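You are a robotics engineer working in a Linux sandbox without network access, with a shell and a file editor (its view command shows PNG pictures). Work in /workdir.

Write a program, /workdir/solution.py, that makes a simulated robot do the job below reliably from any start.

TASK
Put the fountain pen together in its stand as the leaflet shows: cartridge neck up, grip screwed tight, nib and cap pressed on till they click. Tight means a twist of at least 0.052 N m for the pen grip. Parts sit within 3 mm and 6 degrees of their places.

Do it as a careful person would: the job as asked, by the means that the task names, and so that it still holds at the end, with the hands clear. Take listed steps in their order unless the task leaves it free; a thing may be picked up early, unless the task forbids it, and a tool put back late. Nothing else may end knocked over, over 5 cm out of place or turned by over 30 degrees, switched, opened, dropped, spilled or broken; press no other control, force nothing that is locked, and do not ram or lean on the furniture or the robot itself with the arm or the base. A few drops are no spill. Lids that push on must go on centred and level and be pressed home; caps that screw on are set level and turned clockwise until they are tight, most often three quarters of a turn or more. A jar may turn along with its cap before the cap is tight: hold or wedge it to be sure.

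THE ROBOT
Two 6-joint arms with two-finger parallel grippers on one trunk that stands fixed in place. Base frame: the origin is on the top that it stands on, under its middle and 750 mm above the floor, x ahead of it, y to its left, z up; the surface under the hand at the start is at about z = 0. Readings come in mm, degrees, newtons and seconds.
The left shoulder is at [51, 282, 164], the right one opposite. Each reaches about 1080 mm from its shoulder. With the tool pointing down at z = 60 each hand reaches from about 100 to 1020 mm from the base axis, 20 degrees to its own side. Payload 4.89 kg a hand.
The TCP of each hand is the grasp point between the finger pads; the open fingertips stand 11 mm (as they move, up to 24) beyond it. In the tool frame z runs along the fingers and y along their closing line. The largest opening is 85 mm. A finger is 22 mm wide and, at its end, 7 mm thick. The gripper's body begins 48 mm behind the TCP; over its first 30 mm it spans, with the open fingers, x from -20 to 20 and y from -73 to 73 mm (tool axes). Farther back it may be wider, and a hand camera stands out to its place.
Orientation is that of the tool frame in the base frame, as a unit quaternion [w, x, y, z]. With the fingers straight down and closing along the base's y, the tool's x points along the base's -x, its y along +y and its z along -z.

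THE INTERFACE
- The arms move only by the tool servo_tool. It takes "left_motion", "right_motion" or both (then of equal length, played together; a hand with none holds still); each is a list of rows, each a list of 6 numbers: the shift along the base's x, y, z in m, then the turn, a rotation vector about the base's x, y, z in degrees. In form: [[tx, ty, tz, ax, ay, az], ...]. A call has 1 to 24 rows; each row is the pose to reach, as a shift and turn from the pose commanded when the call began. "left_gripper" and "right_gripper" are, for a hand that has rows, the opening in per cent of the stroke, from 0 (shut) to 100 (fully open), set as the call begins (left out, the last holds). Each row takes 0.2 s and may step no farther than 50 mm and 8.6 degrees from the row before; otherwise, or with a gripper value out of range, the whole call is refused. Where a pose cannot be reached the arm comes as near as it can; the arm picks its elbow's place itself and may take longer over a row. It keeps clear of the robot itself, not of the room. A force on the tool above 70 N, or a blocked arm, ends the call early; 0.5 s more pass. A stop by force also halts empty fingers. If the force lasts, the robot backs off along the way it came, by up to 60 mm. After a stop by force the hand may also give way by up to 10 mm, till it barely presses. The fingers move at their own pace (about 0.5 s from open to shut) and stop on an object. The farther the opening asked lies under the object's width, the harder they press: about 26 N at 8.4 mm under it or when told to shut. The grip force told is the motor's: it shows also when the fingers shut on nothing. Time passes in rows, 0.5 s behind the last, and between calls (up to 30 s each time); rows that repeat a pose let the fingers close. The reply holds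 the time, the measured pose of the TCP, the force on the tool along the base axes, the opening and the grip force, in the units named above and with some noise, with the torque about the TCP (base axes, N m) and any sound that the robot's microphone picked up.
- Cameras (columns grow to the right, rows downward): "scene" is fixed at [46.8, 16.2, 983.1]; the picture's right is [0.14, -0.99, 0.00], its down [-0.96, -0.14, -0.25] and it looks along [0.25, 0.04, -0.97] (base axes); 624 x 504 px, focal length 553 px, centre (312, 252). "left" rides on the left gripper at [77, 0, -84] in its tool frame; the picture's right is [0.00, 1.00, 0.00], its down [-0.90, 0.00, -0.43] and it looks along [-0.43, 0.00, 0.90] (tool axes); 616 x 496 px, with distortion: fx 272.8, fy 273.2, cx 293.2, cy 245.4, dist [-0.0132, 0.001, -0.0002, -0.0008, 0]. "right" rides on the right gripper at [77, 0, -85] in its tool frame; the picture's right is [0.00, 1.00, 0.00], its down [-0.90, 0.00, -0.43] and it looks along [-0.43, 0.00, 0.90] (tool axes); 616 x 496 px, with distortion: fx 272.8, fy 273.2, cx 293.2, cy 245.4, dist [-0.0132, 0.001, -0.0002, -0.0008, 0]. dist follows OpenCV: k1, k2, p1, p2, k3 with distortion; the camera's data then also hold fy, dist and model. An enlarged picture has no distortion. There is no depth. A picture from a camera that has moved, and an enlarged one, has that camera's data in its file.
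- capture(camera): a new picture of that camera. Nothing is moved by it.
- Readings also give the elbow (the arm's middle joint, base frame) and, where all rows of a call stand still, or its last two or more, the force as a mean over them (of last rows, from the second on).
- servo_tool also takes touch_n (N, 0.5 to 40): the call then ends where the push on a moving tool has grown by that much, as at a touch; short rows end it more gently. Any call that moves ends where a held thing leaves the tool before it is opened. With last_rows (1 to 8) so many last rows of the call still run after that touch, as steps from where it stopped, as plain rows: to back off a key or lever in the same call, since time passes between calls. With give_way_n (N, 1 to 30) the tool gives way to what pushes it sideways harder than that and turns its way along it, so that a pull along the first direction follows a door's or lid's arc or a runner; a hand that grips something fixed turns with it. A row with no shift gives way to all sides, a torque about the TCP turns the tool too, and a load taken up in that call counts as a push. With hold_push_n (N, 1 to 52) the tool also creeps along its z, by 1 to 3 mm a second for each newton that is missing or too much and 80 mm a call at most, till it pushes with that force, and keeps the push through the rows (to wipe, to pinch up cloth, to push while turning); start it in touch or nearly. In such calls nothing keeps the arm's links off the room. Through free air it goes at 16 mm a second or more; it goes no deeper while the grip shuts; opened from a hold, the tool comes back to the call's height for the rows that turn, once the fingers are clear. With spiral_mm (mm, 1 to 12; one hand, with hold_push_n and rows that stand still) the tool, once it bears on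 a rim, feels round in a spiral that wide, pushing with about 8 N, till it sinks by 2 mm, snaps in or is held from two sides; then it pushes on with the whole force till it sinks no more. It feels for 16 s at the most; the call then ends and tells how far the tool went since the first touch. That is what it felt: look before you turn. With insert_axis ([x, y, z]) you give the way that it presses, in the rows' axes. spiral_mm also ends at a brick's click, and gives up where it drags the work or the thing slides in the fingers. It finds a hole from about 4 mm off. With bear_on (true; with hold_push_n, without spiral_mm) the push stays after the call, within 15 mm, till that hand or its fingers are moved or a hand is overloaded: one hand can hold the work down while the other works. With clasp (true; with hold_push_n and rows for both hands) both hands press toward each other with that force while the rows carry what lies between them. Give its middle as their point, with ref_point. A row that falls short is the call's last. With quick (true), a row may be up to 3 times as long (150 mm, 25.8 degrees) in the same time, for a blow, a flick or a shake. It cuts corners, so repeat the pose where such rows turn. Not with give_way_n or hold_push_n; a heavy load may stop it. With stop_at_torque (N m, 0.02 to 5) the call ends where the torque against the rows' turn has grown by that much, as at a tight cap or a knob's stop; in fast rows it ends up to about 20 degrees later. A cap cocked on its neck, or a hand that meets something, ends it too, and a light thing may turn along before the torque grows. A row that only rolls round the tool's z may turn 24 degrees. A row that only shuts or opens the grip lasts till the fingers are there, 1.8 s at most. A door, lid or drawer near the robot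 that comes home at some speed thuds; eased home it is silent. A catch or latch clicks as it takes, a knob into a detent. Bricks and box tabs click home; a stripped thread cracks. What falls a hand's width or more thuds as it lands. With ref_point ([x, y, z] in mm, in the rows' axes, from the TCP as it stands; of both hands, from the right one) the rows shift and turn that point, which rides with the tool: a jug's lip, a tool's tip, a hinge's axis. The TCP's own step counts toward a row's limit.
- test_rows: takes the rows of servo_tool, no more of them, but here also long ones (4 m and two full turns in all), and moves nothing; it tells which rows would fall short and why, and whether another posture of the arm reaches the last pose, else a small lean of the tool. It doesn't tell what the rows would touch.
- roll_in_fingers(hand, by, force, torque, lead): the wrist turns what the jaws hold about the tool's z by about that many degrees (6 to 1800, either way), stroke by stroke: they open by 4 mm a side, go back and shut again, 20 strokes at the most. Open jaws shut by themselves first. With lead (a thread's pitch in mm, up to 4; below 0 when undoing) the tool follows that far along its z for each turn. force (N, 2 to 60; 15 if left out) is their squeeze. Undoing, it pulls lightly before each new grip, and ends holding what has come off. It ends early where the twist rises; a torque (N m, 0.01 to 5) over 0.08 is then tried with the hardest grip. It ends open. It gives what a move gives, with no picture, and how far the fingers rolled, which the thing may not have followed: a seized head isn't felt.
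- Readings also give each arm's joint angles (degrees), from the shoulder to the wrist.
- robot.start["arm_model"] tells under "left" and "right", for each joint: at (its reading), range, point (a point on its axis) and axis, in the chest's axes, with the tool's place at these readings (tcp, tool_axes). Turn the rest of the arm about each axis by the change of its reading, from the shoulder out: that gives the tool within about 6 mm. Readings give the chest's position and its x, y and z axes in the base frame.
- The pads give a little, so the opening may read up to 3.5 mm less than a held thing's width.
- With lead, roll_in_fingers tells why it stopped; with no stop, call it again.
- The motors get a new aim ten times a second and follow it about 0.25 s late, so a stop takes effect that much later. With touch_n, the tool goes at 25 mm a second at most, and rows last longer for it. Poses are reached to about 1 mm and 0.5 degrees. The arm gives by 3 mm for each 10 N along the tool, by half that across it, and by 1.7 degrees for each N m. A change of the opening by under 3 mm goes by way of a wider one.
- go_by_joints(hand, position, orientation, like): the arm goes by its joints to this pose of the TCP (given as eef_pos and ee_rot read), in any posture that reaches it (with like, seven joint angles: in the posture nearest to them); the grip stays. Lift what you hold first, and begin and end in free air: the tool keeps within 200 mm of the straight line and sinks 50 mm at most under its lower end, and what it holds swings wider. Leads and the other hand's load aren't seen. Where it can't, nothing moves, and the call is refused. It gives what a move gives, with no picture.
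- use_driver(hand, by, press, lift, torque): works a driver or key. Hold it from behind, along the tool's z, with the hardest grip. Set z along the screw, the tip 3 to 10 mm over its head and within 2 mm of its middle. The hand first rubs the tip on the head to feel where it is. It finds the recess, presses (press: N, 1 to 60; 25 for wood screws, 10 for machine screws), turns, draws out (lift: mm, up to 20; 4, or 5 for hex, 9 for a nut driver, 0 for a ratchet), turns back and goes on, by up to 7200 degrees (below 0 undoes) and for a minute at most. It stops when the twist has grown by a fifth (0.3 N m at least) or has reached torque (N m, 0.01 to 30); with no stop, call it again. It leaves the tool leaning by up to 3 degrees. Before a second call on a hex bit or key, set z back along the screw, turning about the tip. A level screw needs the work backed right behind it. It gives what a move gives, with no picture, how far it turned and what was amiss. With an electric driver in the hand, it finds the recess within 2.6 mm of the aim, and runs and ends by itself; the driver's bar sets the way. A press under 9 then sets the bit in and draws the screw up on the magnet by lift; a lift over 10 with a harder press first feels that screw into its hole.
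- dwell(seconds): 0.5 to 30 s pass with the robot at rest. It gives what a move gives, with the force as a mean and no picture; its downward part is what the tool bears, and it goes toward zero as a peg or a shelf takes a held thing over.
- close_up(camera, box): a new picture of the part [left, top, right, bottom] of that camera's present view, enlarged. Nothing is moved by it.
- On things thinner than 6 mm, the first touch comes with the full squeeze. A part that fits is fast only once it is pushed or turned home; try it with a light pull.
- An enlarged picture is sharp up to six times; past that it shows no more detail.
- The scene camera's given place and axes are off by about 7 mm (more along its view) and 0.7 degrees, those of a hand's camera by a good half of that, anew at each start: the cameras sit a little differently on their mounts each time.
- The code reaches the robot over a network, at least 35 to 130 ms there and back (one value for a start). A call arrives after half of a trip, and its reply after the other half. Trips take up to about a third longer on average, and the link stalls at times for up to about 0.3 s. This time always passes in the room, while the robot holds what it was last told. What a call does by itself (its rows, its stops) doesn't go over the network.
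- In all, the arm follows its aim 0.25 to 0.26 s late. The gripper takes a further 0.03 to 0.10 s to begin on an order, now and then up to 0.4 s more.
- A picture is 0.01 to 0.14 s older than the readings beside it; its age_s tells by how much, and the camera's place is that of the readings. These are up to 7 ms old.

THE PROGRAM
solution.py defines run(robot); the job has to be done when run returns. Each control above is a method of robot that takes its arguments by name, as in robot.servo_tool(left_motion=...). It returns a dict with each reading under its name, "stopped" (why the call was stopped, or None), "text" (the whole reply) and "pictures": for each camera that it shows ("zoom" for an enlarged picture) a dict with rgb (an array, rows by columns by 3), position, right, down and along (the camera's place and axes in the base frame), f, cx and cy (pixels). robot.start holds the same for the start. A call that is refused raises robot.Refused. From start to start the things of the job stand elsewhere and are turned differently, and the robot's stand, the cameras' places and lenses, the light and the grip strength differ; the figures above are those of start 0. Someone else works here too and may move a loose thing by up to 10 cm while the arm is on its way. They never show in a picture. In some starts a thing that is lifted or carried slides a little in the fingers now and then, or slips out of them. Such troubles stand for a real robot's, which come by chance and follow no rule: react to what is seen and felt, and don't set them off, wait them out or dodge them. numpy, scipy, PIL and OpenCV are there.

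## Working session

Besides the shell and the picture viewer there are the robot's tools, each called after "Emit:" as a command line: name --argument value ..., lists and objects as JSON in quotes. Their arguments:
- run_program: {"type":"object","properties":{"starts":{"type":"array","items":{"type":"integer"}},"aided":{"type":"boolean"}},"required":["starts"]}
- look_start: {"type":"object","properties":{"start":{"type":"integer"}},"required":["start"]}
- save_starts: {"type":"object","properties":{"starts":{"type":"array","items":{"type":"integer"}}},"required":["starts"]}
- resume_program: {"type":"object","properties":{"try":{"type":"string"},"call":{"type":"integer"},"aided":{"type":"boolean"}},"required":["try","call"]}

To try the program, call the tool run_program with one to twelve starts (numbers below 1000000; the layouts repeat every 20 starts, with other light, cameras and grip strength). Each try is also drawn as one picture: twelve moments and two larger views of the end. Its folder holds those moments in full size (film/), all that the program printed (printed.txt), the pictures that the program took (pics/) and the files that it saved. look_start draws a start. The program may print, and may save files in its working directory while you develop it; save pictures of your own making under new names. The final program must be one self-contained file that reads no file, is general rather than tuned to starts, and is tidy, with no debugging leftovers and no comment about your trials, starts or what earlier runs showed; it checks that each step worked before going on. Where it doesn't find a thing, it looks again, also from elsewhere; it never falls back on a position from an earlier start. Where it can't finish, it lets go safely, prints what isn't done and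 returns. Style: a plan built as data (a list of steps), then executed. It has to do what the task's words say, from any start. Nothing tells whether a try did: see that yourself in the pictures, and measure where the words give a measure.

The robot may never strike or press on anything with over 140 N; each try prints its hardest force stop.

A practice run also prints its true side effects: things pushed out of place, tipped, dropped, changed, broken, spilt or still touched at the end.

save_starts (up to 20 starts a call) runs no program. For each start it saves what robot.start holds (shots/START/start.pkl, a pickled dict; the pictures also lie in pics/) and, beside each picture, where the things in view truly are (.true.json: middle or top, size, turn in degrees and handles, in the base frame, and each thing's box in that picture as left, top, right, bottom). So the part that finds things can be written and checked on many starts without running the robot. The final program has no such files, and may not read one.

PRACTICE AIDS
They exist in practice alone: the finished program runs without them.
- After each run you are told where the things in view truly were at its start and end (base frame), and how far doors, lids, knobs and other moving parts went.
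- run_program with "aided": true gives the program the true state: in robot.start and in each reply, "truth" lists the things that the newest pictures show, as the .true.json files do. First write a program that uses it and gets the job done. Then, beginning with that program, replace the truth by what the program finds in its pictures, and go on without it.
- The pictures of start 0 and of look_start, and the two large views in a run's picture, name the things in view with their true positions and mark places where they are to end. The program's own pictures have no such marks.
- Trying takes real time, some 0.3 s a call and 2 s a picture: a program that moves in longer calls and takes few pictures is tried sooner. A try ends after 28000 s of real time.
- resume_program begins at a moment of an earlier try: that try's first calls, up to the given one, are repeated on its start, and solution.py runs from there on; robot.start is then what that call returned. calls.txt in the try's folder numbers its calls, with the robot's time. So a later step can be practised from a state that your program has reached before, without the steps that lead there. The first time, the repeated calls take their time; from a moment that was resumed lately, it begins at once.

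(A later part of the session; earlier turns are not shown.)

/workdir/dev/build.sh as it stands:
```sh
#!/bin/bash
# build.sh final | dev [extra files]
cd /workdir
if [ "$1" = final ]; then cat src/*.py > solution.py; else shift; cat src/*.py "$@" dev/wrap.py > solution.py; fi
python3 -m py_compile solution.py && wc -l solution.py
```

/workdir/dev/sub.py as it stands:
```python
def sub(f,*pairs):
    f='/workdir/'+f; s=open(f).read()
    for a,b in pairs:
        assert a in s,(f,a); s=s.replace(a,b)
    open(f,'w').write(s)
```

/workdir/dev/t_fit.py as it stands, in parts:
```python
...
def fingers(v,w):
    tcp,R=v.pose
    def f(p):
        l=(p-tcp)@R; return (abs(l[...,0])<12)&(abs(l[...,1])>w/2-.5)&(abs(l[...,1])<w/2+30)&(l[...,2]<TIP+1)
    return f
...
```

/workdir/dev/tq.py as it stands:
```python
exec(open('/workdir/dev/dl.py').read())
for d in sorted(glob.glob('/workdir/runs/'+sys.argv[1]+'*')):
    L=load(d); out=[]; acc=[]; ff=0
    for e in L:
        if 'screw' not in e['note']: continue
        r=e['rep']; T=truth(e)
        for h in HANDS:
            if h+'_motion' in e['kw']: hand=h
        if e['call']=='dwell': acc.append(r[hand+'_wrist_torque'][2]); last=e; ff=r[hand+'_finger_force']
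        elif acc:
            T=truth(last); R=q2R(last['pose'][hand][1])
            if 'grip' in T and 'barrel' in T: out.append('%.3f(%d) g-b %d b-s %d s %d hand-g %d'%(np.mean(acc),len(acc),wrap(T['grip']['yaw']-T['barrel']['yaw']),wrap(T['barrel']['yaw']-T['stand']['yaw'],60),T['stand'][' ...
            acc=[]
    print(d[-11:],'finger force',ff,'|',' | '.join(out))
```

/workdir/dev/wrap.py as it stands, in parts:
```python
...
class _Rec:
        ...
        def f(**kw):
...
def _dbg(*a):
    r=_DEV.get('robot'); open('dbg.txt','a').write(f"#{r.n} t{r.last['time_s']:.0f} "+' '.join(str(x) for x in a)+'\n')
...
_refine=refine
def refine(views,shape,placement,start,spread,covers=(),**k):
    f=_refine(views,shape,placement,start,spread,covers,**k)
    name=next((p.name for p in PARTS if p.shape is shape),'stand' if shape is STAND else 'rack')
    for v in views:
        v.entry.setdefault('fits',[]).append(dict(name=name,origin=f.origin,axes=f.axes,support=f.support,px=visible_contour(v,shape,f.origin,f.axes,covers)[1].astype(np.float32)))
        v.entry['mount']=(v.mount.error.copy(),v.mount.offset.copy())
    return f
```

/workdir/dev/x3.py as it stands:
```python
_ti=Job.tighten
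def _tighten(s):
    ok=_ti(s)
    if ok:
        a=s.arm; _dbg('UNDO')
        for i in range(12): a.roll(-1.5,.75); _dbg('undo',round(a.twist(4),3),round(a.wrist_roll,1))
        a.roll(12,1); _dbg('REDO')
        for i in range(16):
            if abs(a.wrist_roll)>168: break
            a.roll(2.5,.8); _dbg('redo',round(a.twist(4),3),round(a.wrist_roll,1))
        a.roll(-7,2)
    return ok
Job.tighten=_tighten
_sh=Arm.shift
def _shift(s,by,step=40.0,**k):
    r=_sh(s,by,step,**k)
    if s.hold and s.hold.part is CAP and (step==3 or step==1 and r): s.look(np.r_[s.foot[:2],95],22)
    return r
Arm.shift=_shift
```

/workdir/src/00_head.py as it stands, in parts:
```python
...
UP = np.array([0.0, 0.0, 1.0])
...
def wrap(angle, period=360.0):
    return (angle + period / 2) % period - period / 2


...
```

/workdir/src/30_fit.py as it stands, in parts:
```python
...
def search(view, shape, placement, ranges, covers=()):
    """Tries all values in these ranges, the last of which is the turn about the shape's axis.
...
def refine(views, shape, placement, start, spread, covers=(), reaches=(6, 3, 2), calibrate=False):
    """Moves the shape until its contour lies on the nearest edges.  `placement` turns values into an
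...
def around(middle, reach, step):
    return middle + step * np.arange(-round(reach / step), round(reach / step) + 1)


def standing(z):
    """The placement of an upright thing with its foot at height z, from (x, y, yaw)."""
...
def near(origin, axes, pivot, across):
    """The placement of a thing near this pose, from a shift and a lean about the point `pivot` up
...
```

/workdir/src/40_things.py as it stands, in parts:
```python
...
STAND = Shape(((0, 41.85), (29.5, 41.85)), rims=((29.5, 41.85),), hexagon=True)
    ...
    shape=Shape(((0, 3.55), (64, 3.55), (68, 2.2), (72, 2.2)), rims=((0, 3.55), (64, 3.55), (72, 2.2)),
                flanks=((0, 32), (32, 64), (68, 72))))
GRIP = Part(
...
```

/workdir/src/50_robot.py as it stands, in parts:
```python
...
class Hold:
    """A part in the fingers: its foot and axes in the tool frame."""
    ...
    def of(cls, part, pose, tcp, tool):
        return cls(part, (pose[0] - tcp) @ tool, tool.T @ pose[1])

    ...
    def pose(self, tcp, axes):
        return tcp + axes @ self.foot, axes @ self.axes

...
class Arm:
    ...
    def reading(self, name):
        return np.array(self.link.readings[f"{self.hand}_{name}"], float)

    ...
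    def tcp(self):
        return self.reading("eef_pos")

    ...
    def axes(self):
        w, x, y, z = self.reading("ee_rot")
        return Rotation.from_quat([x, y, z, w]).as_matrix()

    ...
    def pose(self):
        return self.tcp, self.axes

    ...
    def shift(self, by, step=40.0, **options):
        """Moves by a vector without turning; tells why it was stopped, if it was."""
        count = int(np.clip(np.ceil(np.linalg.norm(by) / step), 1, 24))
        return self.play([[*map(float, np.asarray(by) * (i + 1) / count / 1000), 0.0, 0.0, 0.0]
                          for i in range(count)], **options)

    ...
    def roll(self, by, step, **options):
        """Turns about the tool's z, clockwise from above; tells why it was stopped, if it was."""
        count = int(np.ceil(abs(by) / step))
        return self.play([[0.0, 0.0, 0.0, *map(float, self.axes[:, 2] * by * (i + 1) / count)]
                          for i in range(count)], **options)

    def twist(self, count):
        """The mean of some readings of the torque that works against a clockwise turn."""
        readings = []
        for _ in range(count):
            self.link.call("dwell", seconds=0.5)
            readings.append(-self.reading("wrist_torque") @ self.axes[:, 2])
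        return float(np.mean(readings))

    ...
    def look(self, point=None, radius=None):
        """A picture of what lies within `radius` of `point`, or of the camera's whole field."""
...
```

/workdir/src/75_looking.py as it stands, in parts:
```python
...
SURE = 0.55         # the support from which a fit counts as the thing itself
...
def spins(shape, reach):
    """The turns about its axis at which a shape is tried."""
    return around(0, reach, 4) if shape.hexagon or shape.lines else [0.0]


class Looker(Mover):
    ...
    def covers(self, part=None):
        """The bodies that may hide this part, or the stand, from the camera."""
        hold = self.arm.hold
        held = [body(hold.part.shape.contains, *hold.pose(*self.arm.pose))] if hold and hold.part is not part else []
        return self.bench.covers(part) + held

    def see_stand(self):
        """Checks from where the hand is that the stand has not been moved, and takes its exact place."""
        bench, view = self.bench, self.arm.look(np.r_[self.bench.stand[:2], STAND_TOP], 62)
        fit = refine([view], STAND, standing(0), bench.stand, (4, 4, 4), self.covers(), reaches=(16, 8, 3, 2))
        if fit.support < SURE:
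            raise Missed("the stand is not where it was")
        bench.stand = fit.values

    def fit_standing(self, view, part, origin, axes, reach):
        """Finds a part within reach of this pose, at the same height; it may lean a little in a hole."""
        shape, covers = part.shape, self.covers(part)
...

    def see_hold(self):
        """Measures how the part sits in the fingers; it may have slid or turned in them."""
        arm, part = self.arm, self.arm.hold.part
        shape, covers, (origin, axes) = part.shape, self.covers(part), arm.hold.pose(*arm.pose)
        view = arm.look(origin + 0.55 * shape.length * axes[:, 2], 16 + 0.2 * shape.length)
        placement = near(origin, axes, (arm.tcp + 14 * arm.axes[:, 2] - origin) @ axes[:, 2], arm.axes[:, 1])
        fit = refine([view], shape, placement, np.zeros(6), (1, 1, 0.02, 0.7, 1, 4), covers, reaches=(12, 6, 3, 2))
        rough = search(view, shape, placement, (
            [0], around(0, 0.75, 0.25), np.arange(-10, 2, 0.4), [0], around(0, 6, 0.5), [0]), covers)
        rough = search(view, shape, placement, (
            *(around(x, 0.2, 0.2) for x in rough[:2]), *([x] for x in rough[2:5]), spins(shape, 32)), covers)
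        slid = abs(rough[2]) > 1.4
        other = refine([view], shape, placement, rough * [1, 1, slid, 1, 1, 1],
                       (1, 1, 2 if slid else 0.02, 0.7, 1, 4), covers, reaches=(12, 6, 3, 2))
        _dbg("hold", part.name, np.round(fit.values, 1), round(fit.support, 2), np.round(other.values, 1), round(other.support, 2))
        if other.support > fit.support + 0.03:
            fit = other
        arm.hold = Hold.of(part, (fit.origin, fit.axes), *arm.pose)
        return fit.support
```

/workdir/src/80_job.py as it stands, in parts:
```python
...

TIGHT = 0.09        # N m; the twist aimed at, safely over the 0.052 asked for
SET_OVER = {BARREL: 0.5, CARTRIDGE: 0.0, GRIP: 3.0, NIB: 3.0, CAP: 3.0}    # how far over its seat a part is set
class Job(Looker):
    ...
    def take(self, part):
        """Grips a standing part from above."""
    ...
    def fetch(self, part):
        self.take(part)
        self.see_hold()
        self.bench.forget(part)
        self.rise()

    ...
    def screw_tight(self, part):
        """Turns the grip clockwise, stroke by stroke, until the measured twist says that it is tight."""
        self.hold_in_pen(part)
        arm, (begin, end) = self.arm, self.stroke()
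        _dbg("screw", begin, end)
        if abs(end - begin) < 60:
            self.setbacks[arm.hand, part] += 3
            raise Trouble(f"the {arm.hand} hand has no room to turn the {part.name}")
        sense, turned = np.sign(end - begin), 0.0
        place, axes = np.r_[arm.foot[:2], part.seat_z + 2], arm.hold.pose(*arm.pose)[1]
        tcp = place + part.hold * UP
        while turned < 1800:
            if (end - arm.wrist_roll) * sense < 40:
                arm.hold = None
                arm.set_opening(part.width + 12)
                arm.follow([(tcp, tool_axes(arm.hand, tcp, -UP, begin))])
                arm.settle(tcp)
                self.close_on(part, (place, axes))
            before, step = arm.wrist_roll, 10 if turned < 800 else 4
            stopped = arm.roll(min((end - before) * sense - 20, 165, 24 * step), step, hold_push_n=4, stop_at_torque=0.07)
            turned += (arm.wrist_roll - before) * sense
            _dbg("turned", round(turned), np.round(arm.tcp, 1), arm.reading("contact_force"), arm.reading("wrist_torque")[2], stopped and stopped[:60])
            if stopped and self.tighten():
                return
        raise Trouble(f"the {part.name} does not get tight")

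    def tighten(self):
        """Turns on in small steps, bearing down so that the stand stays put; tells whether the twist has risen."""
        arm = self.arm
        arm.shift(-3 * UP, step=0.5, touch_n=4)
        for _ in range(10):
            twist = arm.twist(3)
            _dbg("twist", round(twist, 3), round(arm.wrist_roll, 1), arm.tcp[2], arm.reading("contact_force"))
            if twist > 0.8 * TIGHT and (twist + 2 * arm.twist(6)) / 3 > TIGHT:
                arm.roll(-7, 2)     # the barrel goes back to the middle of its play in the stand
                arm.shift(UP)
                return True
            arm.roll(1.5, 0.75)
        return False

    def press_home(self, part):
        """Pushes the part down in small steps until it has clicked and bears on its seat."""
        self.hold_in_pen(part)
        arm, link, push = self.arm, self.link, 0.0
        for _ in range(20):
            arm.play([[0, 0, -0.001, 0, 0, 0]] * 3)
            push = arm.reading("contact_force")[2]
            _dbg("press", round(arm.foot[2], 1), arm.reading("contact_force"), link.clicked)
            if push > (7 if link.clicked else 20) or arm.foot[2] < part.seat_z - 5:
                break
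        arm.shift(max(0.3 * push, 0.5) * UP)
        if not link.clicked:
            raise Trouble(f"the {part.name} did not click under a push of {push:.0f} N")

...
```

View /workdir/pics/a.png

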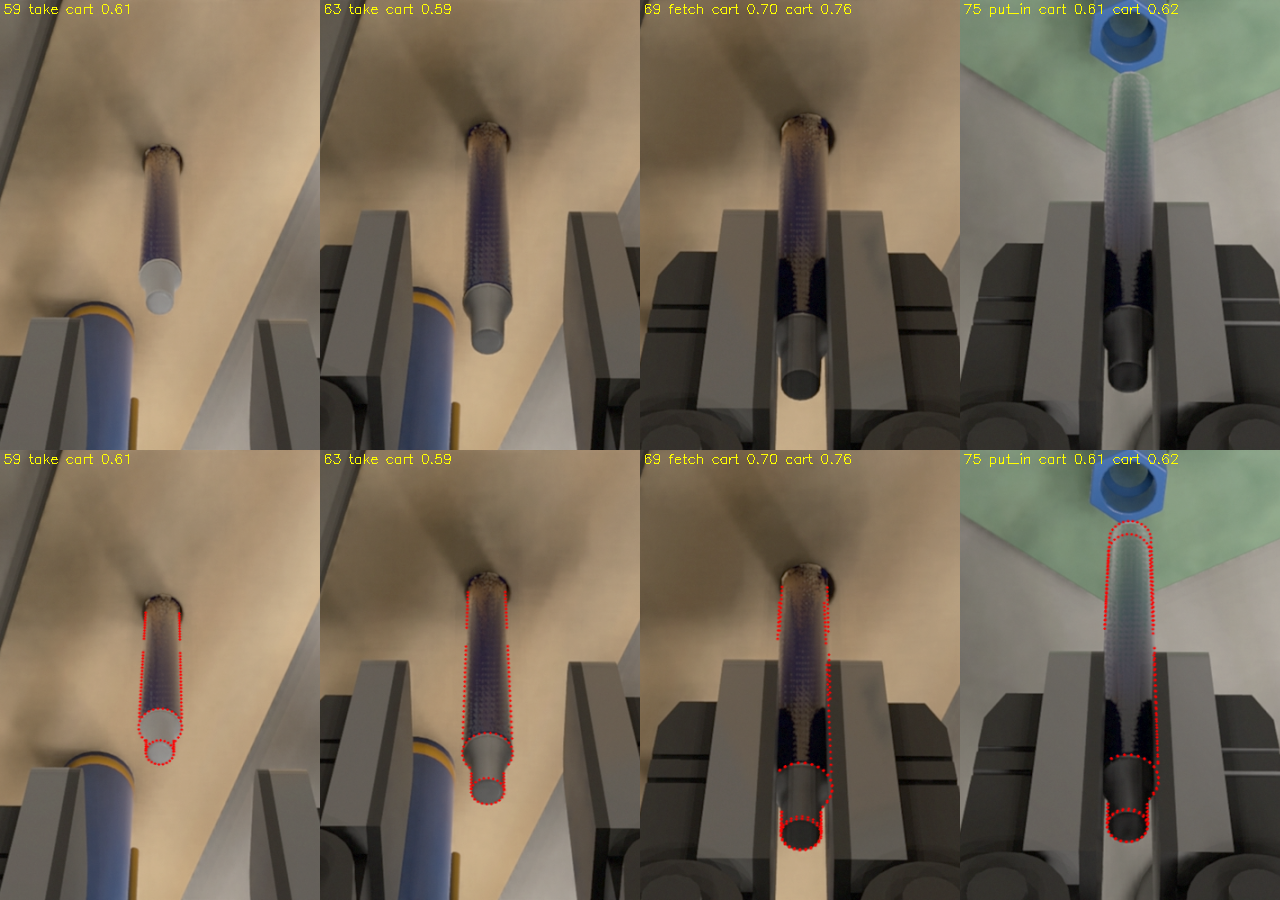

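```bash
cd /workdir; python3 - <<'E'
exec(open('dev/sub.py').read())
sub('src/40_things.py',("flanks=((0, 32), (32, 64), (68, 72))","flanks=((0, 64), (68, 72))"))
s=open('src/75_looking.py').read()
a=s.index('    def see_hold(')
s=s[:a]+'''    def see_hold(self, carried):
        """Measures how the part sits in the fingers.  They may have turned it as they shut;
        once it has been carried, it may also have slid or tipped in them."""
        arm, part = self.arm, self.arm.hold.part
        shape, covers, (origin, axes) = part.shape, self.covers(part), arm.hold.pose(*arm.pose)
        view = arm.look(origin + 0.55 * shape.length * axes[:, 2], 16 + 0.2 * shape.length)
        placement = near(origin, axes, (arm.tcp + 14 * arm.axes[:, 2] - origin) @ axes[:, 2], arm.axes[:, 1])
        rough = search(view, shape, placement, (
            [0], around(0, 1, 0.25), np.arange(-10, 2, 0.4), [0], around(0, 6, 0.5), [0]) if carried else (
            around(0, 1.5, 0.25), around(0, 1.5, 0.25), [0], [0], [0], [0]), covers)
        rough = search(view, shape, placement, (
            *(around(x, 0.2, 0.2) for x in rough[:2]), *([x] for x in rough[2:5]), spins(shape, 32)), covers)
        slid = abs(rough[2]) > 1.4
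        same, changed = (
            refine([view], shape, placement, start, (1, 1, slide, 0.7, 1 if carried else 0.1, 4), covers, (12, 6, 3, 2))
            for start, slide in ((np.zeros(6), 0.02), (rough * [1, 1, slid, 1, 1, 1], 2 if slid else 0.02)))
        _dbg("hold", part.name, np.round(same.values, 1), round(same.support, 2), np.round(changed.values, 1), round(changed.support, 2))
        fit = changed if changed.support > same.support + 0.03 else same
        arm.hold = Hold.of(part, (fit.origin, fit.axes), *arm.pose)

'''
open('src/75_looking.py','w').write(s)
sub('src/75_looking.py',("""        fit = refine([view], STAND, standing(0), bench.stand, (4, 4, 4), self.covers(), reaches=(16, 8, 3, 2))
        if fit.support < SURE:
""","""        fit = refine([view], STAND, standing(0), bench.stand, (4, 4, 4), self.covers(), reaches=(16, 8, 3, 2))
        if fit.support < 0.8:
            x, y, yaw = bench.stand
            rough = search(view, STAND, standing(0), (around(x, 5, 0.5), around(y, 5, 0.5), around(yaw, 30, 2)), self.covers())
            fit = max(fit, refine([view], STAND, standing(0), rough, (4, 4, 4), self.covers()), key=lambda f: f.support)
        if fit.support < SURE:
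"""))
s=open('src/80_job.py').read()
a=s.index('    def tighten('); b=s.index('    def press_home(')
s=s[:a]+'''    def tighten(self):
        """Turns on in small steps to the thread's end, bearing down so that the stand stays put;
        tells whether the twist that it took is enough."""
        arm, twists = self.arm, []
        while len(twists) < 3 or len(twists) < 9 and np.mean(twists[-2:]) < 2 * TIGHT:
            arm.roll(2, 1, hold_push_n=5)
            twists.append(arm.twist(3))
            _dbg("twist", round(twists[-1], 3), round(arm.wrist_roll, 1), arm.tcp[2], arm.reading("contact_force"))
        if np.mean(twists[-3:]) < 1.3 * TIGHT:
            return False
        arm.roll(-7, 2)     # the barrel goes back to the middle of its play in the stand
        arm.shift(UP)
        return True

'''+s[b:]
open('src/80_job.py','w').write(s)
sub('src/80_job.py',("TIGHT = 0.09        # N m; the twist aimed at, safely over the 0.052 asked for","TIGHT = 0.052       # N m; the least twist that counts as tight"),
("if stopped and self.tighten():","if (stopped or arm.twist(2) > 0.7 * TIGHT) and self.tighten():"),
("""        self.take(part)
        self.see_hold()""","""        self.take(part)
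        self.see_hold(carried=False)"""),
("self.see_hold()","self.see_hold(carried=True)"))
s=open('dev/x3.py').read(); open('dev/x3.py','w').write(s[s.index('_sh=Arm'):])
E
dev/build.sh dev dev/x3.py
```

```text
1654 solution.py
```

Emit:
run_program --starts '[5,8,1,2]' --aided true

```text
start 5: the program crashed; ended at 79 s after 37 calls; force stops 0; side effects: fp barrel is still touched; picture: runs/018_start5/film.png
truly, at the start (base frame, mm): pen stand middle [197.0, 262.0, 15.0], turned 165.0 degrees; pen barrel middle [241.0, -6.0, 38.0], turned -116.0 degrees; pen cap middle [201.0, -86.0, 51.0], turned -116.0 degrees; fountain pen leaflet middle [441.0, 223.0, 133.0], turned -96.0 degrees; pen parts rack middle [202.0, -86.0, 17.0], turned -116.0 degrees
truly, at the end (base frame, mm): pen stand middle [197.0, 262.0, 15.0], turned 165.0 degrees; pen barrel middle [241.0, -6.0, 38.0], turned -116.0 degrees; ink cartridge middle [182.0, -127.0, 41.0], turned -116.0 degrees; pen cap middle [201.0, -86.0, 51.0], turned -116.0 degrees; pen parts rack middle [202.0, -86.0, 17.0], turned -116.0 degrees; fountain pen leaflet middle [441.0, 223.0, 133.0], turned -96.0 degrees
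Traceback (most recent call last):
  File "solution.py", line 1639, in run
    try: _run(r)
         ~~~~^^^
  File "solution.py", line 1595, in run
    step.action(job, *step.parts)
    ~~~~~~~~~~~^^^^^^^^^^^^^^^^^^
  File "solution.py", line 1402, in put_in
    self.fetch(part)
    ~~~~~~~~~~^^^^^^
  File "solution.py", line 1365, in fetch
    self.see_hold(carried=False)
    ~~~~~~~~~~~~~^^^^^^^^^^^^^^^
  File "solution.py", line 1266, in see_hold
    same, changed = (
    ^^^^^^^^^^^^^
  File "solution.py", line 1267, in <genexpr>
    refine([view], shape, placement, start, (1, 1, slide, 0.7, 1 if carried else 0.1, 4), covers, (12, 6, 3, 2))
    ~~~~~~^^^^^^^^^^^^^^^^^^^^^^^^^^^^^^^^^^^^^^^^^^^^^^^^^^^^^^^^^^^^^^^^^^^^^^^^^^^^^^^^^^^^^^^^^^^^^^^^^^^^^^
TypeError: refine() takes from 5 to 6 positional arguments but 7 were given

start 8: the program crashed; ended at 61 s after 31 calls; force stops 0; side effects: fp barrel is still touched; picture: runs/018_start8/film.png
truly, at the start (base frame, mm): pen stand middle [76.0, 219.0, 15.0], turned -81.0 degrees; pen barrel middle [131.0, 114.0, 38.0], turned -90.0 degrees; ink cartridge middle [131.0, -21.0, 41.0], turned -90.0 degrees; pen nib middle [130.0, -66.0, 28.0], turned -90.0 degrees; pen cap middle [130.0, 24.0, 51.0], turned -90.0 degrees; fountain pen leaflet middle [377.0, 320.0, 133.0], turned -96.0 degrees
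truly, at the end (base frame, mm): pen stand middle [76.0, 219.0, 15.0], turned -81.0 degrees; pen barrel middle [131.0, 114.0, 38.0], turned -90.0 degrees; ink cartridge middle [131.0, -21.0, 41.0], turned -90.0 degrees; pen grip middle [215.0, 86.0, 19.0], turned 110.0 degrees; pen nib middle [130.0, -66.0, 28.0], turned -90.0 degrees; pen cap middle [130.0, 24.0, 51.0], turned -90.0 degrees; pen parts rack middle [131.0, 24.0, 17.0], turned -90.0 degrees; fountain pen leaflet middle [377.0, 320.0, 133.0], turned -96.0 degrees
Traceback (most recent call last):
  File "solution.py", line 1639, in run
    try: _run(r)
         ~~~~^^^
  File "solution.py", line 1595, in run
    step.action(job, *step.parts)
    ~~~~~~~~~~~^^^^^^^^^^^^^^^^^^
  File "solution.py", line 1402, in put_in
    self.fetch(part)
    ~~~~~~~~~~^^^^^^
  File "solution.py", line 1365, in fetch
    self.see_hold(carried=False)
    ~~~~~~~~~~~~~^^^^^^^^^^^^^^^
  File "solution.py", line 1266, in see_hold
    same, changed = (
    ^^^^^^^^^^^^^
  File "solution.py", line 1267, in <genexpr>
    refine([view], shape, placement, start, (1, 1, slide, 0.7, 1 if carried else 0.1, 4), covers, (12, 6, 3, 2))
    ~~~~~~^^^^^^^^^^^^^^^^^^^^^^^^^^^^^^^^^^^^^^^^^^^^^^^^^^^^^^^^^^^^^^^^^^^^^^^^^^^^^^^^^^^^^^^^^^^^^^^^^^^^^^
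TypeError: refine() takes from 5 to 6 positional arguments but 7 were given

start 1: the program crashed; ended at 60 s after 33 calls; force stops 0; side effects: fp barrel is still touched; picture: runs/018_start1/film.png
truly, at the start (base frame, mm): pen stand middle [126.0, 138.0, 15.0], turned 87.0 degrees; pen barrel middle [123.0, 8.0, 38.0], turned -88.0 degrees; ink cartridge middle [128.0, -127.0, 41.0], turned -88.0 degrees; pen grip middle [223.0, 24.0, 19.0], turned -51.0 degrees; pen nib middle [130.0, -172.0, 28.0], turned -88.0 degrees; pen cap middle [126.0, -82.0, 51.0], turned -88.0 degrees; fountain pen leaflet middle [387.0, 226.0, 133.0], turned -99.0 degrees; pen parts rack middle [127.0, -82.0, 17.0], turned -88.0 degrees
truly, at the end (base frame, mm): pen stand middle [126.0, 138.0, 15.0], turned 87.0 degrees; pen barrel middle [123.0, 8.0, 38.0], turned -88.0 degrees; ink cartridge middle [128.0, -127.0, 41.0], turned -88.0 degrees; pen grip middle [223.0, 24.0, 19.0], turned -51.0 degrees; pen nib middle [130.0, -172.0, 28.0], turned -88.0 degrees; pen cap middle [126.0, -82.0, 51.0], turned -88.0 degrees; pen parts rack middle [127.0, -82.0, 17.0], turned -88.0 degrees; fountain pen leaflet middle [387.0, 226.0, 133.0], turned -99.0 degrees
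Traceback (most recent call last):
  File "solution.py", line 1639, in run
    try: _run(r)
         ~~~~^^^
  File "solution.py", line 1595, in run
    step.action(job, *step.parts)
    ~~~~~~~~~~~^^^^^^^^^^^^^^^^^^
  File "solution.py", line 1402, in put_in
    self.fetch(part)
    ~~~~~~~~~~^^^^^^
  File "solution.py", line 1365, in fetch
    self.see_hold(carried=False)
    ~~~~~~~~~~~~~^^^^^^^^^^^^^^^
  File "solution.py", line 1266, in see_hold
    same, changed = (
    ^^^^^^^^^^^^^
  File "solution.py", line 1267, in <genexpr>
    refine([view], shape, placement, start, (1, 1, slide, 0.7, 1 if carried else 0.1, 4), covers, (12, 6, 3, 2))
    ~~~~~~^^^^^^^^^^^^^^^^^^^^^^^^^^^^^^^^^^^^^^^^^^^^^^^^^^^^^^^^^^^^^^^^^^^^^^^^^^^^^^^^^^^^^^^^^^^^^^^^^^^^^^
TypeError: refine() takes from 5 to 6 positional arguments but 7 were given

start 2: the program crashed; ended at 60 s after 34 calls; force stops 0; side effects: fp barrel is still touched; picture: runs/018_start2/film.png
truly, at the start (base frame, mm): pen stand middle [125.0, 234.0, 15.0], turned 98.0 degrees; pen barrel middle [125.0, 110.0, 38.0], turned -90.0 degrees; ink cartridge middle [125.0, -25.0, 41.0], turned -90.0 degrees; pen grip middle [176.0, 86.0, 19.0], turned 36.0 degrees; pen nib middle [125.0, -70.0, 28.0], turned -90.0 degrees; pen cap middle [124.0, 20.0, 51.0], turned -90.0 degrees; fountain pen leaflet middle [382.0, 314.0, 133.0], turned -82.0 degrees; pen parts rack middle [125.0, 20.0, 17.0], turned -90.0 degrees
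truly, at the end (base frame, mm): pen stand middle [125.0, 234.0, 15.0], turned 98.0 degrees; pen barrel middle [125.0, 110.0, 38.0], turned -90.0 degrees; ink cartridge middle [125.0, -25.0, 41.0], turned -90.0 degrees; pen grip middle [176.0, 86.0, 19.0], turned 36.0 degrees; pen cap middle [124.0, 20.0, 51.0], turned -90.0 degrees; pen parts rack middle [125.0, 20.0, 17.0], turned -90.0 degrees; fountain pen leaflet middle [382.0, 314.0, 133.0], turned -82.0 degrees
Traceback (most recent call last):
  File "solution.py", line 1639, in run
    try: _run(r)
         ~~~~^^^
  File "solution.py", line 1595, in run
    step.action(job, *step.parts)
    ~~~~~~~~~~~^^^^^^^^^^^^^^^^^^
  File "solution.py", line 1402, in put_in
    self.fetch(part)
    ~~~~~~~~~~^^^^^^
  File "solution.py", line 1365, in fetch
    self.see_hold(carried=False)
    ~~~~~~~~~~~~~^^^^^^^^^^^^^^^
  File "solution.py", line 1266, in see_hold
    same, changed = (
    ^^^^^^^^^^^^^
  File "solution.py", line 1267, in <genexpr>
    refine([view], shape, placement, start, (1, 1, slide, 0.7, 1 if carried else 0.1, 4), covers, (12, 6, 3, 2))
    ~~~~~~^^^^^^^^^^^^^^^^^^^^^^^^^^^^^^^^^^^^^^^^^^^^^^^^^^^^^^^^^^^^^^^^^^^^^^^^^^^^^^^^^^^^^^^^^^^^^^^^^^^^^^
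TypeError: refine() takes from 5 to 6 positional arguments but 7 were given
```

```bash
cd /workdir; python3 - <<'E'
exec(open('dev/sub.py').read())
sub('dev/wrap.py',("covers=(),**k):\n    f=_refine(views,shape,placement,start,spread,covers,**k)","covers=(),*a,**k):\n    f=_refine(views,shape,placement,start,spread,covers,*a,**k)"))
E
dev/build.sh dev dev/x3.py
```

```text
1654 solution.py
```

Emit:
run_program --starts '[5]' --aided true

```text
start 5: the program ran to its end; ended at 525 s after 328 calls; force stops 0; side effects: none; picture: runs/019_start5/film.png
truly, at the start (base frame, mm): pen stand middle [197.0, 262.0, 15.0], turned 165.0 degrees; pen barrel middle [241.0, -6.0, 38.0], turned -116.0 degrees; pen cap middle [201.0, -86.0, 51.0], turned -116.0 degrees; fountain pen leaflet middle [441.0, 223.0, 133.0], turned -96.0 degrees; pen parts rack middle [202.0, -86.0, 17.0], turned -116.0 degrees
truly, at the end (base frame, mm): pen stand middle [199.0, 261.0, 15.0], turned 164.0 degrees; pen barrel middle [199.0, 260.0, 38.0], turned -76.0 degrees; pen grip middle [199.0, 260.0, 83.0], turned -176.0 degrees; pen cap middle [198.0, 259.0, 106.0], turned -16.0 degrees; fountain pen leaflet middle [441.0, 223.0, 133.0], turned -96.0 degrees
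The pen is put together.
```

```bash
cd /workdir; cut -c1-130 runs/019_start5/dbg.txt | grep  'twist\|cap\|cart'; python3 dev/tq.py 019 | sed 's/([0-9])//g; s/g-b //g; s/b-s //g; s/hand-g //g' | cut -c1-1050
```

```text
#54 t103 see cartridge [ 0.6 -0.2  0.  -0.2  0.  -0. ] 0.94
#58 t108 see cartridge [-0.2  0.5  0.  -0.2  0.  -0. ] 0.82
#62 t112 hold cartridge [-0.   0.6  0.  -0.2  0.  -0. ] 0.92 [-0.   0.6  0.  -0.2  0.  -0. ] 0.92
#68 t119 hold cartridge [ 0.4 -0.6  0.   0.2 -0.4 -0. ] 0.81 [ 0.4 -0.6  0.   0.2 -0.4 -0. ] 0.82
#75 t138 tap cartridge 0 21.7 [0.28 0.96]
#80 t141 height cartridge [-0.   0.3 -0.5 -0.  -0.   0. ] 0.95
#212 t378 twist 0.057 -97.6 107.6 [-1.1 -0.2  5.4]
#216 t382 twist 0.06 -99.7 107.6 [-1.4 -0.3  5.9]
#220 t386 twist 0.08 -101.6 107.6 [-1.3  0.2  5.8]
#224 t390 twist 0.08 -103.4 107.6 [-1.8  0.1  5. ]
#228 t394 twist 0.087 -105.6 107.6 [-1.7  0.2  7. ]
#232 t399 twist 0.083 -107.7 107.6 [-1.6  0.7  5.2]
#236 t403 twist 0.077 -109.8 107.6 [-2.7  0.3  5.3]
#240 t407 twist 0.11 -111.8 107.5 [-1.4  0.   6.3]
#244 t411 twist 0.123 -113.8 107.5 [-0.8 -0.1  6.5]
#288 t471 see cap [-0.7 -0.   0.   0.1 -0.2  0.3] 0.97
#292 t476 see cap [-0.5 -0.1 -0.   0.1 -0.2  0.1] 0.95
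#295 t480 hold cap [ 0.1 -0.1 -0.   0.4 -0.   0.1] 0.92 [ 0.1 -0.1 -0.   0.4 -0.   0.1] 0.92
#302 t490 hold cap [ 0.2 -0.1 -0.  -0.2  0.2  0.1] 0.93 [ 0.2 -0.1 -0.  -0.2  0.2  0.1] 0.93
#311 t500 tap cap 0 101.0 [-0.49  0.06]
#314 t507 tap cap 1 77.2 [-0.04 -0.17]
#327 t520 height cap [-0.   0.  -0.5 -0.2 -0.1  0.1] 0.89
/019_start5 finger force 35.5 | 0.010 176 -3 s 164 -66 | -0.005 73 -4 s 164 37 | -0.015 -34 -3 s 164 142 | -0.005 -137 -4 s 164 -112 | 0.000 118 -4 s 164 -7 | 0.015 12 -3 s 164 97 | 0.015 -91 -4 s 164 -158 | -0.015 164 -4 s 164 -53 | 0.000 68 -4 s 164 51 | 0.010 -27 -4 s 164 146 | 0.057 -89 -5 s 164 -117 | 0.060 -90 -5 s 164 -118 | 0.080 -91 -6 s 164 -118 | 0.080 -93 -6 s 164 -118 | 0.087 -95 -6 s 164 -118 | 0.083 -97 -6 s 164 -118 | 0.077 -99 -6 s 164 -118 | 0.110 -99 -7 s 164 -119 | 0.123 -100 -7 s 164 -120
```

```bash
cd /workdir && ls && ls src dev runs | head -100 && wc -l src/*.py && cat dev/build.sh dev/wrap.py dev/x3.py
```

```text
__pycache__
dev
pics
runs
shots
solution.py
src
start0
dev:
build.sh
cal_test.py
dl.py
e1.py
e2.py
e3.py
e4.py
e5.py
e6.py
e7.py
e8.py
feas.py
holds.pkl
holds.py
holdtest.py
lay.py
lib0.py
m0.pkl
misc.py
mont.py
nibfit.py
nibs.py
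old_job.py
own.py
pole.py
reach.py
rep.py
show.py
showS.py
sub.py
t_cal.py
t_ch.py
t_col.py
t_dim.py
t_find.py
t_fit.py
t_kin.py
t_rim.py
t_s.py
tq.py
wrap.py
x1.py
x2.py
x3.py

runs:
002_start0
003_start0
004_start0
005_start0
006_start0
007_start0
008_start14
008_start19
009_start20
009_start21
009_start22
009_start23
009_start24
009_start25
009_start26
009_start27
009_start28
009_start29
010_start20
011_start21
011_start22
011_start23
012_start21
013_start24
013_start29
014_start0
014_start10
014_start11
014_start12
014_start5
014_start6
014_start7
014_start8
015_start5
015_start8
016_start5
017_start5
017_start8
018_start1
018_start2
018_start5
018_start8
019_start5

src:
00_head.py
10_arm.py
20_view.py
30_fit.py
40_things.py
45_survey.py
50_robot.py
60_bench.py
   70 src/00_head.py
  202 src/10_arm.py
   50 src/20_view.py
  212 src/30_fit.py
   66 src/40_things.py
  130 src/45_survey.py
  167 src/50_robot.py
   81 src/60_bench.py
   94 src/70_moving.py
  200 src/75_looking.py
  337 src/80_job.py
 1609 total
#!/bin/bash
# build.sh final | dev [extra files]
cd /workdir
if [ "$1" = final ]; then cat src/*.py > solution.py; else shift; cat src/*.py "$@" dev/wrap.py > solution.py; fi
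python3 -m py_compile solution.py && wc -l solution.py

# ---- development wrapper (not part of the final program)
import pickle as _pk, time as _time, traceback as _tb
_LOG=[]; _NOTE=['']
class _Rec:
    def __init__(s,r): s._r=r; s.start=r.start; s.Refused=r.Refused; s.last=dict(r.start); s.n=0
    def __getattr__(s,name):
        def f(**kw):
            rep=getattr(s._r,name)(**kw); s.n+=1
            s.last.update({k:v for k,v in rep.items() if k!='pictures'})
            fr=[x.name for x in _tb.extract_stack()[:-1] if x.filename.endswith('solution.py') or x.filename=='<string>']
            e=dict(n=s.n,call=name,kw=kw,stack=fr,note=_NOTE[0],rep={k:v for k,v in rep.items() if k!='pictures'},
                   pose={h:(s.last[h+'_eef_pos'],s.last[h+'_ee_rot'],s.last[h+'_gripper_width']) for h in HANDS},t=s.last['time_s'])
            if rep.get('pictures'):
                pic=dict(list(rep['pictures'].values())[0]); pic['png']=cv2.imencode('.png',pic.pop('rgb'))[1].tobytes(); e['pic']=pic
                if 'arms' in _DEV and kw.get('camera') in HANDS:
                    m=_DEV['arms'][kw['camera']].mount; e['mount']=(m.error.copy(),m.offset.copy())
            _LOG.append(e); return rep
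        return f
_DEV={}
_run=run
def run(robot):
    r=_Rec(robot); _DEV['robot']=r
    try: _run(r)
    finally: _pk.dump(_LOG,open('log.pkl','wb'))
_DBG=[]
def _dbg(*a):
    r=_DEV.get('robot'); open('dbg.txt','a').write(f"#{r.n} t{r.last['time_s']:.0f} "+' '.join(str(x) for x in a)+'\n')
_vi=View.__init__
def _vinit(s,*a,**k): _vi(s,*a,**k); s.entry=_LOG[-1]
View.__init__=_vinit
_refine=refine
def refine(views,shape,placement,start,spread,covers=(),*a,**k):
    f=_refine(views,shape,placement,start,spread,covers,*a,**k)
    name=next((p.name for p in PARTS if p.shape is shape),'stand' if shape is STAND else 'rack')
    for v in views:
        v.entry.setdefault('fits',[]).append(dict(name=name,origin=f.origin,axes=f.axes,support=f.support,px=visible_contour(v,shape,f.origin,f.axes,covers)[1].astype(np.float32)))
        v.entry['mount']=(v.mount.error.copy(),v.mount.offset.copy())
    return f
_sh=Arm.shift
def _shift(s,by,step=40.0,**k):
    r=_sh(s,by,step,**k)
    if s.hold and s.hold.part is CAP and (step==3 or step==1 and r): s.look(np.r_[s.foot[:2],95],22)
    return r
Arm.shift=_shift
```

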